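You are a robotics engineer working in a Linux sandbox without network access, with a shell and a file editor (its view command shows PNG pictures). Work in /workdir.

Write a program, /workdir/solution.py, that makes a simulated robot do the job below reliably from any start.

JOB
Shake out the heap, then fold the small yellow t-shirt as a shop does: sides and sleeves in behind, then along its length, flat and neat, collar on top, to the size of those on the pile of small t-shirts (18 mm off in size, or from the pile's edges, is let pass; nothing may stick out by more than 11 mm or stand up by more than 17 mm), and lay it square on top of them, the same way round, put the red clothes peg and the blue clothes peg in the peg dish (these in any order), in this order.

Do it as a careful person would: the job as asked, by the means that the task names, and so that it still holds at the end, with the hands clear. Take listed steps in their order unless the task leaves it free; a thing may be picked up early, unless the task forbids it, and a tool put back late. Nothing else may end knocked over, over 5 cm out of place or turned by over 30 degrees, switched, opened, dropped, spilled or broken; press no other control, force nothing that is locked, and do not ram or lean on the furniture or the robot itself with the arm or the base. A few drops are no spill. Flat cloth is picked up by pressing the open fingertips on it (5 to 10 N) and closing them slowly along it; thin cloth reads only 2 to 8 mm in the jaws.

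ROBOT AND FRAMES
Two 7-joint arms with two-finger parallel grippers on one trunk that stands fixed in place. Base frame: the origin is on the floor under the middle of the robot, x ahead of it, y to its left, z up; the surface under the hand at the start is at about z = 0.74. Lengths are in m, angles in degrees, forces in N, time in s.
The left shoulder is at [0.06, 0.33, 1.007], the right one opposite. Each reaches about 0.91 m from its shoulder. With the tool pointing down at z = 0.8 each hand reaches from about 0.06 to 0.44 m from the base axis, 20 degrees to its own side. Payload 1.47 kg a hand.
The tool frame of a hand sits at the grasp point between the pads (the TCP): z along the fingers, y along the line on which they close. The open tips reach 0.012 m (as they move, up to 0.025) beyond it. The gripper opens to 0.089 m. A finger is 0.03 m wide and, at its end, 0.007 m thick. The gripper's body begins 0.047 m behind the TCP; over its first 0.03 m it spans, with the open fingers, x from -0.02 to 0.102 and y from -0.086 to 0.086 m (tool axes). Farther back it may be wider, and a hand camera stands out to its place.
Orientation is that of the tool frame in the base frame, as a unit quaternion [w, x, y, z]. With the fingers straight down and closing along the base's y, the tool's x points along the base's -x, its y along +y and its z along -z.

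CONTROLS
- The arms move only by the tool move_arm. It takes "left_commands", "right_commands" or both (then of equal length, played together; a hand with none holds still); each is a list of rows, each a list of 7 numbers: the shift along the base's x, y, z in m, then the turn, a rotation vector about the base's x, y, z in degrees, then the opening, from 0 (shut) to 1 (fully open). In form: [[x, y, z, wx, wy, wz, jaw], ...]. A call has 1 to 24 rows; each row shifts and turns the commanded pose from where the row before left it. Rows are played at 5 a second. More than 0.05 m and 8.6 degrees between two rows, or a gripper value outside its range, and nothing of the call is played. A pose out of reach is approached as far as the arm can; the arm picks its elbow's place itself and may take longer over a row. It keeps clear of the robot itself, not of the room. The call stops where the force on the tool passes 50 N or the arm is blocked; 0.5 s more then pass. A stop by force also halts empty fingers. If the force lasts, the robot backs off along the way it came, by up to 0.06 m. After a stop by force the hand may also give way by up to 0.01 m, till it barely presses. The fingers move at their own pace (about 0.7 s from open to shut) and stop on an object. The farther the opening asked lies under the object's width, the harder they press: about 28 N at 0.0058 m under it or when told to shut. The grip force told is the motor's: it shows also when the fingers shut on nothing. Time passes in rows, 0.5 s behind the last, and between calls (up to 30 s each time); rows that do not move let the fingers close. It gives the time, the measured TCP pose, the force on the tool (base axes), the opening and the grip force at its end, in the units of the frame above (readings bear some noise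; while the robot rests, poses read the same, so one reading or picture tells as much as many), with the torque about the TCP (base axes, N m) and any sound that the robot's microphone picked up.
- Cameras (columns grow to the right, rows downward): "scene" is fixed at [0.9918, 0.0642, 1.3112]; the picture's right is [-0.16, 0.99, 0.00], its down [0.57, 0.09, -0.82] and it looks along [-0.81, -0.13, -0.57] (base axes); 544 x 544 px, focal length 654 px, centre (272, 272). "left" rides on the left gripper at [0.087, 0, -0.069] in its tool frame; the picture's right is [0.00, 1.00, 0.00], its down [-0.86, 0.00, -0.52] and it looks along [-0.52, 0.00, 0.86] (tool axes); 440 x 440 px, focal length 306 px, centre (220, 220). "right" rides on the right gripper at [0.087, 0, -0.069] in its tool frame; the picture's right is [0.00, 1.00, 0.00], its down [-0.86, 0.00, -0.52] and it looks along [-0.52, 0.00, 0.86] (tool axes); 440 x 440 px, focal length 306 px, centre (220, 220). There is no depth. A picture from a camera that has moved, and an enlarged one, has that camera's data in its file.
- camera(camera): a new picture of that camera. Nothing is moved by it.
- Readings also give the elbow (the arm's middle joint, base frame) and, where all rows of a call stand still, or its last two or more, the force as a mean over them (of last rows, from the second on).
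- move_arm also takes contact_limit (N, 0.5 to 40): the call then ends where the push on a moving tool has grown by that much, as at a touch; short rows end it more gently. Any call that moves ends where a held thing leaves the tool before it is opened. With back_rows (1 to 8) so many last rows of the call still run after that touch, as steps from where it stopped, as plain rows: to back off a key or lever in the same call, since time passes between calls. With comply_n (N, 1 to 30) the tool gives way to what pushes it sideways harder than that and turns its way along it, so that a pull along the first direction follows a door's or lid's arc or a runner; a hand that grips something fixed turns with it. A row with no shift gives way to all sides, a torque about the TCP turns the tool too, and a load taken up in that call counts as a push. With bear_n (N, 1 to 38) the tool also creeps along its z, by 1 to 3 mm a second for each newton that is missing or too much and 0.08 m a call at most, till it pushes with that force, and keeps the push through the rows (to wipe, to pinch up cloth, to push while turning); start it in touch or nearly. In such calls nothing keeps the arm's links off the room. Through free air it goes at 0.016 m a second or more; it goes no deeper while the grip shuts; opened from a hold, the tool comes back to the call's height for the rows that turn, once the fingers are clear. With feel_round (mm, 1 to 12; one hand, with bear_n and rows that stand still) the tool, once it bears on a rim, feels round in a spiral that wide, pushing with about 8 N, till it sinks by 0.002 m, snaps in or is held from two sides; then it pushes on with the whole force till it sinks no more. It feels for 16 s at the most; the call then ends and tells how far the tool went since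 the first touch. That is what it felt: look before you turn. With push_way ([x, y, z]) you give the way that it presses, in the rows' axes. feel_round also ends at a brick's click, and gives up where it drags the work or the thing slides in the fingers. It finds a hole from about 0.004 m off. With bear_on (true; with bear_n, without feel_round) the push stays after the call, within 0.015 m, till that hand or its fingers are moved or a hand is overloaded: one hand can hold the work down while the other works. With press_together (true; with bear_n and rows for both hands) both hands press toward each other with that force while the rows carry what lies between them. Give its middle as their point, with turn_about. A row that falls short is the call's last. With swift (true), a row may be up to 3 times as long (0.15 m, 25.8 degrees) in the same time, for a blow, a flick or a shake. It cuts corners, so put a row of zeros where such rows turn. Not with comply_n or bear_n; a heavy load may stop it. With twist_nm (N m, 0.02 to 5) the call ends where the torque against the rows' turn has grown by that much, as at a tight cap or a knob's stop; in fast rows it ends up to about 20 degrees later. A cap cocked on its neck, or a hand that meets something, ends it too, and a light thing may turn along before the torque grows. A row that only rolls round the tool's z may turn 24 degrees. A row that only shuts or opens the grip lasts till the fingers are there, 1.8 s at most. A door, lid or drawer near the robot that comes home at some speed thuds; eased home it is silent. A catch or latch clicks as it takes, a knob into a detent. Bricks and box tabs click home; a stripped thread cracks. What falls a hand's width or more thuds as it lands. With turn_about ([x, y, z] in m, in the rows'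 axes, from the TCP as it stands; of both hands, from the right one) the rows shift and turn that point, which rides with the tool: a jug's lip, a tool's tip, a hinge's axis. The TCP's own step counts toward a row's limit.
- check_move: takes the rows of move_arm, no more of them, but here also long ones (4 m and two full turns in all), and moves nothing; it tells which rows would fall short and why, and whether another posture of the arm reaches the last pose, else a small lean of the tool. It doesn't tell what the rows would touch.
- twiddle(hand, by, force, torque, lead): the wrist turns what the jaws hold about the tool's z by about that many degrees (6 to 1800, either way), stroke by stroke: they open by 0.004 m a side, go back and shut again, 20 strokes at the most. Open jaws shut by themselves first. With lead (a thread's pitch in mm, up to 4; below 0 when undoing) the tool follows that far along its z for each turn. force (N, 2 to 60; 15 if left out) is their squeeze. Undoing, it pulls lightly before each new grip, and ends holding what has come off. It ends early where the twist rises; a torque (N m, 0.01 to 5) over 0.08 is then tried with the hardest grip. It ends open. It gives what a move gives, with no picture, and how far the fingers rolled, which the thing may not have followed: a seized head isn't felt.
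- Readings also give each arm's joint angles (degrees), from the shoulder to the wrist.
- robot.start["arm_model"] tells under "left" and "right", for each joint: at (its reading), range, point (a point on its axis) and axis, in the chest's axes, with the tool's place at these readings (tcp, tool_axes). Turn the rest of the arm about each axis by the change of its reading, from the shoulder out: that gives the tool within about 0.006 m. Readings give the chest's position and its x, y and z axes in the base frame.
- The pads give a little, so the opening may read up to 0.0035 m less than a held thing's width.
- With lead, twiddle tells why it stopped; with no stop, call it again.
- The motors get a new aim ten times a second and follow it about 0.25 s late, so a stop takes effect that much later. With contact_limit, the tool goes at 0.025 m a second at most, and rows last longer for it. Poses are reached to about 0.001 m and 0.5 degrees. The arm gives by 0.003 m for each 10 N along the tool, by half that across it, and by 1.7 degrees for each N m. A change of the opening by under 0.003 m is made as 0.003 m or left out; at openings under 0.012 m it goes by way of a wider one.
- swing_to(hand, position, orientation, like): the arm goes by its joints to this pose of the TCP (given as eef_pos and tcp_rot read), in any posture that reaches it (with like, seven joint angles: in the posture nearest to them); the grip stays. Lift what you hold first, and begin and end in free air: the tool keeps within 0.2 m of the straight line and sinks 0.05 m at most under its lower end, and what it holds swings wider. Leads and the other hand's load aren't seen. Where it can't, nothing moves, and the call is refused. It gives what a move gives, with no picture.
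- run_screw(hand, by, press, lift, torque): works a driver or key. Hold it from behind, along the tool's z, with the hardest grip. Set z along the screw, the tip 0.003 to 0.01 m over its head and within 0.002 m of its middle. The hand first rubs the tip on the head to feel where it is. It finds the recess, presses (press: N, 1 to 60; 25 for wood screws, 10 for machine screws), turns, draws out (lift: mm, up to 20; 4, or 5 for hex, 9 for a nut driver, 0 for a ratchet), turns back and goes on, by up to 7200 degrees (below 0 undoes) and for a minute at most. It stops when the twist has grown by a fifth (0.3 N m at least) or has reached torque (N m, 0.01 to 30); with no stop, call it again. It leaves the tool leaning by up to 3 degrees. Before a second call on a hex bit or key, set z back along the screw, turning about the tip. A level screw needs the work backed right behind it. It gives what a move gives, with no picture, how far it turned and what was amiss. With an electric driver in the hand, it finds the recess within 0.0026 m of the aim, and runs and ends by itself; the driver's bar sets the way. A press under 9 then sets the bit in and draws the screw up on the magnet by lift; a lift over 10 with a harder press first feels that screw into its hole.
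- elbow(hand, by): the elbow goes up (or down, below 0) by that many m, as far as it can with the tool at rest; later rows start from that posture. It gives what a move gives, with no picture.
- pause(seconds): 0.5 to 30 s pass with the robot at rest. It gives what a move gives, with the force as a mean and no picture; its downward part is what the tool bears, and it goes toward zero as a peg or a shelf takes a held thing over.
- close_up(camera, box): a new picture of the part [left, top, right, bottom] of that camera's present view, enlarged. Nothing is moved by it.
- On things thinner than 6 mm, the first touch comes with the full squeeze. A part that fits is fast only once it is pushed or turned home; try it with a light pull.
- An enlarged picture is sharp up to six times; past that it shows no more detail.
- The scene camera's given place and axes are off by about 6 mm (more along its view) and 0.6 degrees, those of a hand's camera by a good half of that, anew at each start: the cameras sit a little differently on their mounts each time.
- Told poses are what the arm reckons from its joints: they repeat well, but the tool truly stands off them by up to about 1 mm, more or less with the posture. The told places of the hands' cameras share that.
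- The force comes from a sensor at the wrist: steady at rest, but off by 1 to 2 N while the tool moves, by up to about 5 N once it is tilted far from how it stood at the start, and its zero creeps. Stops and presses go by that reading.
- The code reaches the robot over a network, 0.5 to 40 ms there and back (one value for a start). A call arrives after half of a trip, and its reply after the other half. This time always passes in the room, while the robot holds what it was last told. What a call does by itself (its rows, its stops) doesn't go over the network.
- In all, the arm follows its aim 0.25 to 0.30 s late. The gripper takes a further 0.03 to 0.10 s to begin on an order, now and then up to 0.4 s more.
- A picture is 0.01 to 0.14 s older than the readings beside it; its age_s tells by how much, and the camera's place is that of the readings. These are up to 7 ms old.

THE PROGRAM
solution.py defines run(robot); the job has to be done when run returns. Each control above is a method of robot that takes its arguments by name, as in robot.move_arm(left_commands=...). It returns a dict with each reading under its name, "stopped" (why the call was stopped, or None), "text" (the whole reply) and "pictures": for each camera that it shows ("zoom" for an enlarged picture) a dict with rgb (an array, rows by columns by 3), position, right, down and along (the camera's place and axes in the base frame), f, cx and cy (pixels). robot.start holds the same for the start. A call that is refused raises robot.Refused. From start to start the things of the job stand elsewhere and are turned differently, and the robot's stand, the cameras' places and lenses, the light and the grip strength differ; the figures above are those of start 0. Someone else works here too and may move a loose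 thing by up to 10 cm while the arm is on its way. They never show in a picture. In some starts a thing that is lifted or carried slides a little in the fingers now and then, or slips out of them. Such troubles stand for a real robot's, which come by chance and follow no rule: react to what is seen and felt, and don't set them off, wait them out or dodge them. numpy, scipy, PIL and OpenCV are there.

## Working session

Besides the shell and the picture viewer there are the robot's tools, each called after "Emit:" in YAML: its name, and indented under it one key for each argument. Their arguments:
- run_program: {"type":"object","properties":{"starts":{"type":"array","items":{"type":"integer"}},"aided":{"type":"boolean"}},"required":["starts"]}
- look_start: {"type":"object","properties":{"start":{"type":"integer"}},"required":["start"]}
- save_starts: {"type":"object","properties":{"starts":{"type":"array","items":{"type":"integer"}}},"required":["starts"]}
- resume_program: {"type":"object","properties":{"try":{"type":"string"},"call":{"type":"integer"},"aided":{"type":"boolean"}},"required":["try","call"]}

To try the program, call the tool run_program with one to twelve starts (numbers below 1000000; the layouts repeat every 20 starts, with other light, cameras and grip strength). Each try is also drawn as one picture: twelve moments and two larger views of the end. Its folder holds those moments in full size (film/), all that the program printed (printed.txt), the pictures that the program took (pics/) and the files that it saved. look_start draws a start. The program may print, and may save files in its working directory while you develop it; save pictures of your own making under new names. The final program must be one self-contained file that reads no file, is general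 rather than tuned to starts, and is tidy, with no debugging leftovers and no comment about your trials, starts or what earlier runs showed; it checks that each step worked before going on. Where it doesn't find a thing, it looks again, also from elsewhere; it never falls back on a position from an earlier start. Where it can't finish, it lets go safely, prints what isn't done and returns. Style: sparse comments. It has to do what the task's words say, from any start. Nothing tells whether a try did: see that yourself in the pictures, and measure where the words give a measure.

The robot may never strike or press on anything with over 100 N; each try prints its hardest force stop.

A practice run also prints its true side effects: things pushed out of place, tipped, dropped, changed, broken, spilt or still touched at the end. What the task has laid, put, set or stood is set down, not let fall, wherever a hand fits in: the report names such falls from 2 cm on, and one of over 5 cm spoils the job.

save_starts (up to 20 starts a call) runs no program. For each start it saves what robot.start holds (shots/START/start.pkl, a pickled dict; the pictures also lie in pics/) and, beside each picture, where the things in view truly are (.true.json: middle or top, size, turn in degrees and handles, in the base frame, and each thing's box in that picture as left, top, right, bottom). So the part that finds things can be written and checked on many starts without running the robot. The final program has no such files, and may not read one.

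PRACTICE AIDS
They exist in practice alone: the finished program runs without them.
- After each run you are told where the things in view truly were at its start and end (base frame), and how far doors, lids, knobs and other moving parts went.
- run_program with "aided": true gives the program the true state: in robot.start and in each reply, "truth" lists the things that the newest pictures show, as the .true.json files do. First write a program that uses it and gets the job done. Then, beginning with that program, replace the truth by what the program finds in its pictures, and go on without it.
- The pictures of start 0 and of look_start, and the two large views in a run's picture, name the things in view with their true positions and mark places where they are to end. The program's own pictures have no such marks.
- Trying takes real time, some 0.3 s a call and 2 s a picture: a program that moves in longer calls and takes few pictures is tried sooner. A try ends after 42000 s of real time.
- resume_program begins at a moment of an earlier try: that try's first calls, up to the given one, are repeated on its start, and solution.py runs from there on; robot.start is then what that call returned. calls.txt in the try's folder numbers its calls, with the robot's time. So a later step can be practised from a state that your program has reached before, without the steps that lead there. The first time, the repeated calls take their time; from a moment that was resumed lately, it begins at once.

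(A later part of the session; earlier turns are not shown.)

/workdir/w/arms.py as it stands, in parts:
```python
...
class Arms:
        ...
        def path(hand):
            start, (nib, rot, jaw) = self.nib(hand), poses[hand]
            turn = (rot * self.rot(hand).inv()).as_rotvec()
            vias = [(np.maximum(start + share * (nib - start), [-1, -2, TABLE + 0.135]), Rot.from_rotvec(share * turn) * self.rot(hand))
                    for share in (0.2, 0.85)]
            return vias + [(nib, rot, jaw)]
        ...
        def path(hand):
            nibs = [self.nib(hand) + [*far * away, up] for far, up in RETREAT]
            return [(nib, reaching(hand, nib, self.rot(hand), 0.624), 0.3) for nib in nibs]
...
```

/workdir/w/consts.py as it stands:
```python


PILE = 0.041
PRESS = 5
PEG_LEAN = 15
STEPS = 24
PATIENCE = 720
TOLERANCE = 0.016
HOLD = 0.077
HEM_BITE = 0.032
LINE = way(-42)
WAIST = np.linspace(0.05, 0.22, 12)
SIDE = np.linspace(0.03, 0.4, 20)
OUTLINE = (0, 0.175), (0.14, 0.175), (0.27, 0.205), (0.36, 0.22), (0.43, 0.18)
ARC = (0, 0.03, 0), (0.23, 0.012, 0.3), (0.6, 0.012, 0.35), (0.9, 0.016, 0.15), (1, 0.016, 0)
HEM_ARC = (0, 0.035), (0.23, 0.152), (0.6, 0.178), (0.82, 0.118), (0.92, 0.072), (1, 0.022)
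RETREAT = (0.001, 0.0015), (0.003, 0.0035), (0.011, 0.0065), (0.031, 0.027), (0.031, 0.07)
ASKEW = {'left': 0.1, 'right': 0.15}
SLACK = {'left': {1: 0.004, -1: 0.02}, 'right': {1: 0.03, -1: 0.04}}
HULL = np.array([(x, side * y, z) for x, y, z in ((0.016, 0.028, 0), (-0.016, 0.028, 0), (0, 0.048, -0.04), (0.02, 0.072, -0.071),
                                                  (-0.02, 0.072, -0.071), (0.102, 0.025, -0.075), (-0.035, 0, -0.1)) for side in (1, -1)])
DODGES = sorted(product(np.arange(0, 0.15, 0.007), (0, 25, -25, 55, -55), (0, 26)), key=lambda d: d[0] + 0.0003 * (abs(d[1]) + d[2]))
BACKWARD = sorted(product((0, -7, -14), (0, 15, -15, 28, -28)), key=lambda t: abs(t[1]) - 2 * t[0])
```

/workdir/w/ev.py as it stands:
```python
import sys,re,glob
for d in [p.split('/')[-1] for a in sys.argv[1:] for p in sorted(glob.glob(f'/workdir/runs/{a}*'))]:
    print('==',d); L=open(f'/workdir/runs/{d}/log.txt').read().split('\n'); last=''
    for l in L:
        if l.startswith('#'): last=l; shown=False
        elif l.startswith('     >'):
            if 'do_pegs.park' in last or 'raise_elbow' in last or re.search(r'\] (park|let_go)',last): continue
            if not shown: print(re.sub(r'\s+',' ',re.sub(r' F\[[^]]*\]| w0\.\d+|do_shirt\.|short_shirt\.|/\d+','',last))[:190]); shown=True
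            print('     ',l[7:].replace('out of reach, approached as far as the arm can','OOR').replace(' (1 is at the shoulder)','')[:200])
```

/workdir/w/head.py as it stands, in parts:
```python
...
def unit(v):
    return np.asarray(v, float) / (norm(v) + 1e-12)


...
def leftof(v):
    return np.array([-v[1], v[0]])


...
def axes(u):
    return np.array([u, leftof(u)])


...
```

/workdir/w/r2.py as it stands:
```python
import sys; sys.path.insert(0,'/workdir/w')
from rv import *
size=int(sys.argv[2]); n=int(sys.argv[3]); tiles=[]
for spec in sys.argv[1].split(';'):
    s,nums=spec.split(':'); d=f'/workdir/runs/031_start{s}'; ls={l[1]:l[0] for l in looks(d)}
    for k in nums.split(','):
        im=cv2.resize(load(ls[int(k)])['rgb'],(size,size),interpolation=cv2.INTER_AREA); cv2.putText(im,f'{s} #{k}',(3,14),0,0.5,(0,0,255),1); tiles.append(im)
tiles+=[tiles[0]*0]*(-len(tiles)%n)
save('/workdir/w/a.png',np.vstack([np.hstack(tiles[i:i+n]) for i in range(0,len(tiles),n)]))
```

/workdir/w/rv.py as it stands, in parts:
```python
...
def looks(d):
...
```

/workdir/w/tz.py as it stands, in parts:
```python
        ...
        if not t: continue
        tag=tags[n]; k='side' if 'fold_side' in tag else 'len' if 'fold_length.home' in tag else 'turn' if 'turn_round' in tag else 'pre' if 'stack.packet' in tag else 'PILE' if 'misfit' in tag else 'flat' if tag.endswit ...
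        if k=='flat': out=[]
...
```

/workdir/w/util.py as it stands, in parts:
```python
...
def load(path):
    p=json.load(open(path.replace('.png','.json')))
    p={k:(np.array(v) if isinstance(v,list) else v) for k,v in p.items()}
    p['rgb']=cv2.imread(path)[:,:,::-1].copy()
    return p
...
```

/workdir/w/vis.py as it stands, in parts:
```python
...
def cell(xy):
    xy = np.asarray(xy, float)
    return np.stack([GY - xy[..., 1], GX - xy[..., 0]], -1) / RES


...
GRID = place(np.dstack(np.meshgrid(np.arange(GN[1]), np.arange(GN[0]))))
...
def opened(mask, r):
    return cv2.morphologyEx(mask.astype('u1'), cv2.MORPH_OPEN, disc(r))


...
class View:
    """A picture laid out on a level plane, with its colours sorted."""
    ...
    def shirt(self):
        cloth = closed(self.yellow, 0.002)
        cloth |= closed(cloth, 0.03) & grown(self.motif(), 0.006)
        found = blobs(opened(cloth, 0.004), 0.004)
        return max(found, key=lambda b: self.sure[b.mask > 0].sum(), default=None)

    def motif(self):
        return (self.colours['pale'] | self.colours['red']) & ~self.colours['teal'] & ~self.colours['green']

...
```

```bash
cd /workdir; rm -f w/a.png; python3 w/r2.py "912:158,164,165,170,188,189;914:120,124,126,352,353,374" 330 6; grep -h "^#\|REFUSED" runs/031_start900/log.txt | sed -n '38,100p' | grep -v look | sed 's/do_shirt.//; s/ T\[[^]]*\]//g; s/ F\[[^]]*\]//g; s/ r:.*//' | cut -c1-150; grep -n REFUSED runs/031_start900/log.txt; python3 w/ev.py 031 | grep -v pegs | cut -c1-200 | head -50
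```

```text
#38 [63.5s/1351] spread.both.carry l:[ 0.285 -0.023  1.115] w0.0048 J[ 42 -11  14 104   3  87 -29]
#39 [67.0s/1488] spread.both.carry l:[0.681 0.019 0.776] w0.0048 J[ 24  56   3  64  -3  57 -56]
#40 [69.3s/1546] spread.release l:[0.681 0.02  0.844] w0.0268 J[ 24  51   4  62  -3  64 -56]
#41 [72.5s/1559] home.park.travel l:[0.561 0.209 1.046] w0.0884 J[ 27   7 -14  96   1  77  12]
#43 [74.6s/1566] spread.pinch.travel l:[0.701 0.023 0.848] w0.046 J[ 43  55 -19  61 -10  61  82]
#44 [75.9s/1586] spread.pinch l:[0.707 0.017 0.77 ] w0.0404 J[ 43  62 -19  61 -11  54  86]
#45 [78.6s/1686] spread.pinch l:[0.705 0.018 0.796] w0.0044 J[ 43  60 -19  61 -11  56  84]
#46 [80.7s/1768] spread.both.carry l:[0.261 0.002 1.165] w0.004 J[ 70 -15  -9 100  -2  96 149]
#47 [81.4s/1791] spread.both.carry l:[0.259 0.009 1.164] w0.004 J[ 69 -16  -9 101  -2  95 149]
#48 [82.2s/1815] spread.both.carry l:[0.259 0.017 1.164] w0.004 J[ 69 -18  -9 102  -3  96 148]
#49 [82.9s/1840] spread.both.carry l:[0.258 0.025 1.164] w0.004 J[ 68 -20  -9 104  -3  95 148]
#50 [83.6s/1864] spread.both.carry l:[0.258 0.033 1.164] w0.004 J[ 68 -20  -9 104  -3  96 148]
#51 [84.4s/1890] spread.both.carry l:[0.257 0.041 1.164] w0.004 J[ 68 -22  -9 106  -4  96 147]
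#52 [85.1s/1916] spread.both.carry l:[0.256 0.049 1.164] w0.004 J[ 70 -24 -11 107  -4  96 148]
#53 [85.8s/1938] spread.both.carry l:[0.255 0.057 1.164] w0.004 J[ 69 -25 -10 108  -4  96 148]
#54 [88.0s/2000] spread.shake l:[0.256 0.057 1.165] w0.004 J[ 69 -25 -10 108  -5  96 148]
#55 [89.7s/2057] spread.both.carry l:[0.284 0.017 1.114] w0.004 J[ 68 -18 -11 110  -3  87 146]
#56 [93.4s/2211] spread.both.carry l:[0.683 0.059 0.876] w0.004 J[ 35  50 -21  60  17  72 104]
#57 [95.7s/2307] spread.release l:[0.682 0.059 0.945] w0.026 J[ 35  45 -22  58  16  76 105]
#58 [98.9s/2317] home.park.travel l:[0.561 0.21  1.046] w0.0888 J[ 27   7 -15  96   2  77  12]
#60 [101.4s/2324] spread.pinch.travel l:[ 0.436 -0.013  0.836] w0.04 J[ 40  17   3 118  -1  45 -50]
#61 [103.1s/2329] spread.pinch.travel
#62 [104.4s/2372] spread.pinch l:[ 0.437 -0.013  0.767] w0.04 J[ 42  26   0 119   0  35 -51]
#63 [106.9s/2574] spread.pinch l:[ 0.437 -0.013  0.794] w0.0036 J[ 42  22   1 119   0  39 -51]
#64 [109.0s/2701] spread.both.carry l:[ 0.666 -0.042  1.238] w0.0036 J[ 32  22  -1  63   1  54 -53]
#65 [109.8s/2749] spread.both.carry l:[ 0.664 -0.033  1.237] w0.0036 J[ 32  20  -1  66   1  53 -54]
#66 [110.6s/2786] spread.both.carry l:[ 0.665 -0.025  1.239] w0.0036 J[ 32  22  -2  60   1  58 -54]
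#67 [111.3s/2812] spread.both.carry l:[ 0.664 -0.018  1.239] w0.0036 J[ 31  21  -2  62   1  59 -54]
#68 [113.6s/2914] spread.shake l:[ 0.664 -0.018  1.239] w0.0036 J[ 33  21  -4  61   2  59 -55]
#69 [115.2s/2998] spread.both.carry l:[ 0.79  -0.005  1.183] w0.0036 J[ 27  35  -4  60   3  31 -61]
#70 [118.9s/3189] spread.both.carry l:[ 0.379 -0.059  0.777] w0.0032 J[ 50  23   1 121  -1  36 -33]
#71 [121.2s/3241] spread.release l:[ 0.379 -0.058  0.846] w0.0264 J[ 49  15   1 119  -1  45 -33]
#72 [123.8s/3247] home.park.travel l:[0.559 0.21  1.044] w0.0888 J[ 30   7 -18  97   2  77  12]
#74 [126.7s/3256] fold_side.pinch.travel l:[ 0.358 -0.058  0.837] w0.0396 J[ 49  10  14 136 -82  38 127]
#75 [128.1s/3276] fold_side.pinch l:[ 0.358 -0.059  0.77 ] w0.0396 J[ 50  21  13 133 -95  40 141]
#76 [131.3s/3403] fold_side.pinch l:[ 0.357 -0.058  0.783] w0.0027 J[ 50  19  13 134 -92  39 138]
#77 [133.7s/3502] fold_side.lay_over.carry l:[ 0.373 -0.187  0.774] w0.0032 J[ 55  37  15 108 -82  47 127]
#78 [136.0s/3572] fold_side.lay_over.release l:[ 0.376 -0.218  0.844] w0.0272 J[ 55  33  18 103 -74  51 116]
#79 [139.0s/3582] fold_side.home.park.travel l:[0.56  0.21  1.044] w0.0888 J[ 8  7  6 96 -1 78 14]
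#81 [142.0s/3591] fold_side.pinch.travel l:[ 0.395 -0.37   0.838] w0.04 J[ 64  50  -1  79 -57  15  70]
#82 [143.3s/3612] fold_side.pinch l:[ 0.395 -0.37   0.769] w0.04 J[ 68  59  -7  75 -60  10  78]
#83 [145.9s/3720] fold_side.pinch l:[ 0.394 -0.369  0.781] w0.0044 J[ 67  57  -6  76 -60  11  77]
#84 [148.8s/3841] fold_side.lay_over.carry l:[ 0.386 -0.269  0.774] w0.0044 J[  80   48  -28   91 -110   -5  135]
#85 [151.2s/3897] fold_side.lay_over.release l:[ 0.382 -0.237  0.841] w0.0264 J[  93   42  -46   99 -107  -15  135]
#86 [154.1s/3905] fold_side.home.park.travel l:[0.549 0.185 1.033] w0.0888 J[  35   49  -56   48 -140  -95  175]
#87 [154.9s/3907] fold_side.home.park.travel l:[0.549 0.186 1.034] w0.0888 J[  35   49  -56   47 -140  -95  175]
     > REFUSED swing_to it found no way there; nothing moved
#89 [157.4s/3916] fold_length.gather.travel l:[ 0.361 -0.149  0.834] w0.0408 J[  69   60  -33   52 -147  -71  135]
#90 [158.7s/3941] fold_length.gather l:[ 0.362 -0.148  0.769] w0.0408 J[  69   65  -32   55 -145  -65  132]
#91 [161.2s/4026] fold_length.gather l:[ 0.373 -0.15   0.768] w0.0092 J[  74   63  -36   60 -148  -58  134]
#92 [163.3s/4126] fold_length.gather l:[ 0.375 -0.148  0.784] w0.0044 J[  74   62  -37   59 -148  -60  134]
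#93 [164.7s/4191] fold_length.hem_over.carry l:[ 0.293 -0.152  0.799] w0.0044 J[  84   56  -42   72 -139  -63  131]
#94 [166.1s/4247] fold_length.hem_over.carry l:[ 0.376 -0.148  0.902] w0.0044 J[  63   69  -47   26 -134  -89  138]
#95 [168.2s/4337] fold_length.hem_over.carry l:[ 0.376 -0.148  0.902] w0.0044 J[  62   69  -47   25 -134  -90  138]
#96 [169.5s/4394] fold_length.hem_over.carry l:[ 0.38  -0.148  0.903] w0.0044 J[  62   69  -47   25 -133  -90  138]
#98 [171.0s/4453] fold_length.hem_over.lay_over.carry l:[ 0.389 -0.147  0.9  ] w0.0044 J[  64   70  -58   27 -124  -90  134]
#99 [172.1s/4501] fold_length.hem_over.lay_over.carry l:[ 0.398 -0.145  0.897] w0.0044 J[  63   72  -66   26 -116  -91  133]
122:     > REFUSED swing_to it found no way there; nothing moved
== 031_start900
#43 [74.6s] spread.pinch.travel l:[0.701 0.023 0.848] J[ 43 55 -19 61 -10 61 82] r:[ 0.402 -0.375 0.843] J[ 60 -29 -69 149 -36 49 -33]
      stopped in row 5 (left hand): the force on the tool passed its limit at 50 N (the readings are from after the stop); the commanded pose is now the measured one
#61 [103.1s] spread.pinch.travel r:[ 0.416 -0.34 0.835] J[ 46 -13 -48 150 -15 39 -77]
      right hand OOR: row 1
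#86 [154.1s] fold_side.home.park.travel l:[0.549 0.185 1.033] J[ 35 49 -56 48 -140 -95 175] r:[ 0.423 -0.26 1.262] J[ 3 -38 7 114 -1 72 10]
      left hand OOR: row 6 (row 6: joint 6, 7 at its end; short by 0.03 m and 4.0 degrees)
#87 [154.9s] fold_side.home.park.travel l:[0.549 0.186 1.034] J[ 35 49 -56 47 -140 -95 175]
      left hand OOR: row 1 (row 1: joint 6, 7 at its end; short by 0.005 m and 1.0 degrees)
      REFUSED swing_to it found no way there; nothing moved
#94 [166.1s] fold_length.hem_over.carry l:[ 0.376 -0.148 0.902] J[ 63 69 -47 26 -134 -89 138] r:[ 0.397 -0.304 0.916] J[-20 -23 21 147 14 56 79]
      left hand OOR: row 4 (row 4: the arm is stretched; short by 0.017 m and 0.0 degrees)
#95 [168.2s] fold_length.hem_over.carry l:[ 0.376 -0.148 0.902] J[ 62 69 -47 25 -134 -90 138] r:[ 0.426 -0.303 0.921] J[ 8 -16 -5 142 2 55 89]
      left hand OOR: row 1 (row 1: the arm is stretched; short by 0.033 m and 0.0 degrees)
#96 [169.5s] fold_length.hem_over.carry l:[ 0.38 -0.148 0.903] J[ 62 69 -47 25 -133 -90 138] r:[ 0.457 -0.3 0.915] J[ 38 -12 -34 136 -4 54 94]
      left hand OOR: row 1 (row 1: the arm is stretched; short by 0.033 m and 1.0 degrees)
#98 [171.0s] fold_length.hem_over.lay_over.carry l:[ 0.389 -0.147 0.9 ] J[ 64 70 -58 27 -124 -90 134] r:[ 0.478 -0.298 0.907] J[ 38 -6 -35 133 -1 52 91]
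      left hand OOR: row 1 (row 1: joint 6 at its end; short by 0.02 m and 1.0 degrees)
#99 [172.1s] fold_length.hem_over.lay_over.carry l:[ 0.398 -0.145 0.897] J[ 63 72 -66 26 -116 -91 133] r:[ 0.497 -0.297 0.897] J[ 39 -1 -36 130 3 51 88]
      left hand OOR: row 1 (row 1: joint 6 at its end; short by 0.018 m and 1.0 degrees)
#100 [172.9s] fold_length.hem_over.lay_over.carry l:[ 0.407 -0.143 0.892] J[ 64 74 -74 28 -108 -92 130] r:[ 0.516 -0.295 0.887] J[ 38 5 -36 126 8 50 85]
      left hand OOR: row 1 (row 1: joint 6 at its end; short by 0.02 m and 1.0 degrees)
#101 [173.9s] fold_length.hem_over.lay_over.release l:[ 0.407 -0.141 0.895] J[ 64 75 -78 28 -104 -93 129] r:[ 0.522 -0.298 0.891] J[ 38 5 -36 125 7 51 85]
      left hand OOR: row 2 (row 2: joint 6 at its end; short by 0.003 m and 0.0 degrees)
#102 [176.7s] fold_length.home.park.travel l:[0.542 0.173 1.028] J[ 32 48 -41 44 -150 -95 175] r:[ 0.421 -0.26 1.26 ] J[ 51 -42 -17 113 -30 80 34]
      left hand OOR: row 6 (row 6: joint 6, 7 at its end; short by 0.044 m and 9.0 degrees)
#103 [177.6s] fold_length.home.park.travel l:[0.545 0.181 1.03 ] J[ 31 47 -42 46 -150 -94 176]
      left hand OOR: row 2 (row 2: joint 6, 7 at its end; short by 0.029 m and 6.0 degrees)
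#131 [231.1s] unfold.home.park.travel r:[ 0.422 -0.26 1.26 ] J[ 161 42 -162 114 14 73 -2]
      right hand OOR: row 1
#175 [314.1s] home.park.travel r:[ 0.422 -0.26 1.26 ] J[ 33 -39 -8 114 -19 75 25]
      right hand OOR: row 1
#217 [391.6s] home.park.travel r:[ 0.423 -0.26 1.259] J[ 166 41 -164 114 10 72 1]
      right hand OOR: row 1
#343 [624.3s] home.park.travel r:[ 0.423 -0.26 1.26 ] J[ 43 -40 -14 113 -25 77 30]
      right hand OOR: row 1
#363 [656.4s] spread.pinch.travel r:[ 0.413 -0.369 0.836] J[ 50 -16 -58 150 -21 40 -46]
      right hand OOR: row 1
#420 [756.1s] home.park.travel r:[ 0.423 -0.26 1.263] J[ 161 42 -162 114 14 73 -2]
      right hand OOR: row 1
      stopped in row 4 (right hand): the force on the tool changed by as much as was asked; the commanded pose now lies on the row's line, as far along as the tool got
      stopped in row 4 (right hand): the force on the tool changed by as much as was asked; the commanded pose now lies on the row's line, as far along as the tool got
      stopped in row 3 (right hand): the force on the tool changed by as much as was asked; the commanded pose now lies on the row's line, as far along as the tool got
      stopped in row 4 (right hand): the force on the tool changed by as much as was asked; the commanded pose now lies on the row's line, as far along as the tool got
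== 031_start901
#64 [120.8s] fold_side.home.park.travel l:[0.544 0.145 1.027] J[ 41 51 -62 48 -134 -95 175] r:[ 0.421 -0.289 1.259] J[ 49 -44 -19 114 -30 79 30]
      left hand OOR: row 6 (row 6: joint 6, 7 at its end; short by 0.042 m and 6.0 degrees)
#65 [121.6s] fold_side.home.park.travel l:[0.544 0.148 1.028] J[ 41 51 -62 48 -134 -95 175]
      left hand OOR: row 1 (row 1: joint 6, 7 at its end; short by 0.006 m and 1.0 degrees)
#82 [159.7s] stack.find_pile.find.peek.travel r:[ 0.479 -0.672 1.073] J[ 29 -16 -70 115 8 48 -47]
```

View /workdir/w/a.png

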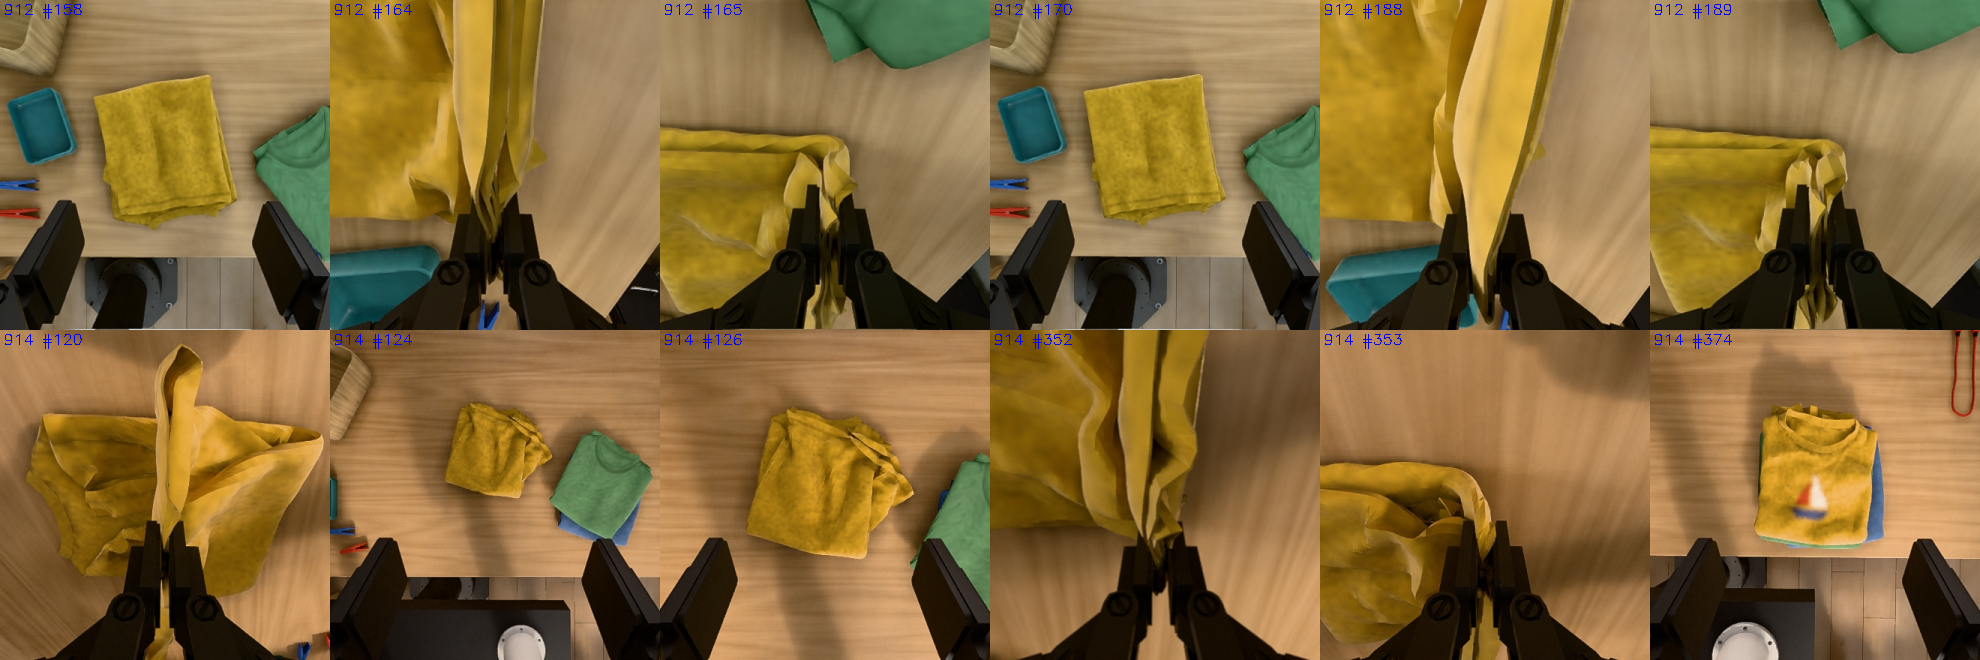

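```bash
cd /workdir; cat > w/fit.py <<'E'
import sys; sys.path.insert(0,'/workdir/w')
from rv import *
import pickle
exec(''.join(open('/workdir/w/'+f).read() for f in ('head.py','consts.py','vis.py')))
if __name__=='__main__':
    out=[]
    for d in sorted(glob.glob('/workdir/runs/02[457]_start*')+glob.glob('/workdir/runs/031_start*')):
        L=open(d+'/log.txt').read().split('\n'); ls={l[1]:l for l in looks(d)}; k=0; hands=None; last=None
        for i,l in enumerate(L):
            m=re.match(r'#(\d+) look',l)
            if m: last=int(m[1])
            if l.startswith('#') and 'spread.release' in l and 'pinch' not in l: hands=[[float(x) for x in g.split()] for g in re.findall(r'[lr]:\[(.*?)\]',l)]
            if l.startswith('survey'): base=[float(x) for x in l.split('[')[2].split(']')[0].split()]
            if l.startswith('STATE'):
                st=l.split()[1]
                if st in ('spread','again') and last in ls:
                    v=View(load(ls[last][0])); s=v.shirt()
                    if s is not None:
                        out.append(dict(name=f"{d[-3:]}.{k}",state=st,file=ls[last][0],truth=ls[last][2],hands=hands,base=base,contour=cell(s.edge).round().astype('i4')[:,None],hem='hem None' not in l,motif=GRID[v.motif()&(s.mask>0)]))
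                k+=1
    pickle.dump(out,open('/tmp/states.pkl','wb')); print(len(out),sum(o['truth'] is not None for o in out))
E
time python3 w/fit.py
cat > w/bh.py <<'E'
import sys; sys.path.insert(0,'/workdir/w')
from rv import *
exec(''.join(open('/workdir/w/'+f).read() for f in ('head.py','consts.py','vis.py')))
tiles=[]
for d in sorted(glob.glob('/workdir/runs/027_start*')+glob.glob('/workdir/runs/031_start*')):
    L=open(d+'/log.txt').read().split('\n'); ls={l[1]:l for l in looks(d)}
    for i,l in enumerate(L):
        if re.match(r'#\d+ look left .*lift',l) or (re.match(r'#\d+ look left',l) and 'lift' in L[i-1]):
            n=int(l.split()[0][1:]); P=lambda k:np.array([[float(x) for x in g.split()] for g in re.findall(r'[lr]:\[(.*?)\]',k)])
            now=P(next(k for k in L[i::-1] if ' l:[' in k)); g=P(next(k for k in L[i::-1] if 'lift.gather l:[' in k))
            u=leftof(unit(now[1,:2]-now[0,:2])); r=[]
            for m in (n,n+1):
                c=GRID[opened(View(load(ls[m][0])).yellow,0.004)>0]; al,ac=axes(u)@(c-now[:,:2].mean(0)).T
                r.append([int(np.sum((al<-t)&(np.abs(ac)<0.11))*4/100) for t in (0.035,0.045,0.055,0.065,0.075)])
            print(d[-12:],n,'moved',round(float((now-g).mean(0)[:2]@u),3),'z',now[0,2],r)
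E
python3 w/bh.py
```

```text
180 180
027_start805 138 moved 0.061 z 0.824 [[33, 20, 11, 3, 0], [20, 18, 12, 5, 0]]
027_start806 121 moved 0.062 z 0.824 [[0, 0, 0, 0, 0], [0, 0, 0, 0, 0]]
027_start810 142 moved 0.062 z 0.823 [[0, 0, 0, 0, 0], [0, 0, 0, 0, 0]]
027_start811 162 moved 0.062 z 0.824 [[33, 21, 10, 2, 0], [58, 44, 28, 12, 3]]
027_start815 133 moved 0.061 z 0.823 [[0, 0, 0, 0, 0], [0, 0, 0, 0, 0]]
027_start819 159 moved 0.061 z 0.824 [[0, 0, 0, 0, 0], [0, 0, 0, 0, 0]]
031_start901 116 moved 0.051 z 0.814 [[0, 0, 0, 0, 0], [0, 0, 0, 0, 0]]
031_start902 132 moved 0.053 z 0.814 [[3, 0, 0, 0, 0], [0, 0, 0, 0, 0]]
031_start904 135 moved 0.051 z 0.815 [[0, 0, 0, 0, 0], [0, 0, 0, 0, 0]]
031_start909 146 moved 0.052 z 0.814 [[7, 0, 0, 0, 0], [0, 0, 0, 0, 0]]
031_start912 164 moved 0.051 z 0.814 [[0, 0, 0, 0, 0], [24, 23, 19, 13, 7]]
031_start912 176 moved 0.052 z 0.814 [[0, 0, 0, 0, 0], [22, 22, 20, 16, 10]]
031_start912 188 moved 0.052 z 0.814 [[0, 0, 0, 0, 0], [29, 27, 27, 25, 20]]
031_start914 352 moved 0.051 z 0.815 [[0, 0, 0, 0, 0], [0, 0, 0, 0, 0]]
031_start914 590 moved 0.051 z 0.813 [[10, 3, 0, 0, 0], [0, 0, 0, 0, 0]]
031_start916 171 moved 0.053 z 0.815 [[0, 0, 0, 0, 0], [0, 0, 0, 0, 0]]
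031_start917 157 moved 0.051 z 0.815 [[0, 0, 0, 0, 0], [0, 0, 0, 0, 0]]
real	0m28.342s
user	0m27.534s
sys	0m1.298s
```

```bash
cd /workdir; ls w | head -100; cat w/mk.sh; cat w/clean.py; wc -l w/head.py w/consts.py w/vis.py w/arms.py w/job.py
```

```text
a.png
arms.py
arms_old.py
arms_v1.py
arms_v2.py
arms_v3.py
arms_v4.py
arms_v5.py
arms_v6.py
arms_v7.py
asd.py
b.png
bh.py
cal.py
clean.py
consts.py
consts_v4.py
consts_v5.py
consts_v6.py
consts_v7.py
dbg.py
dbg_old.py
e1.py
e10.py
e11.py
e12.py
e2.py
e3.py
e4.py
e5.py
e6.py
e7.py
e8.py
e9.py
el.py
ends.py
ev.py
f2.py
fake.py
feas.py
fin.py
fit.py
fl.py
ga.py
head.py
head_v2.py
head_v3.py
head_v4.py
head_v5.py
head_v6.py
head_v7.py
hm.py
job.py
job_v1.py
job_v2.py
job_v3.py
job_v4.py
job_v5.py
job_v6.py
job_v7.py
kin.py
last.py
lat.py
lay.py
lg.py
lib0.py
lib1.py
lib2.py
mall.sh
mk.sh
mock.py
mock2.py
mock3.py
ov.py
pf.py
pk.py
r2.py
raw.py
room.py
room2.py
rowsview.py
rv.py
seg0.py
segt.py
seq.py
sf.py
sheet.py
short.py
so.py
sp.py
st.py
starts0.png
starts1.png
starts2.png
starts3.png
strip.py
stt.py
t1.py
t_009.png
t_010.png
cd /workdir/w; cat head.py consts.py dbg.py vis.py arms.py job.py ${1:-tail.py} > ../solution.py
import re
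t=[open('/workdir/w/'+f).read().strip('\n') for f in ('head.py','consts.py','vis.py','arms.py','job.py')]
s='\n\n\n'.join(t)+'\n'
s=''.join(l for l in s.splitlines(True) if not re.match(r'\s*say\(',l))
assert 'say' not in s
open('/workdir/solution.py','w').write(s)
  138 w/head.py
   23 w/consts.py
  238 w/vis.py
  180 w/arms.py
  712 w/job.py
 1291 total
```

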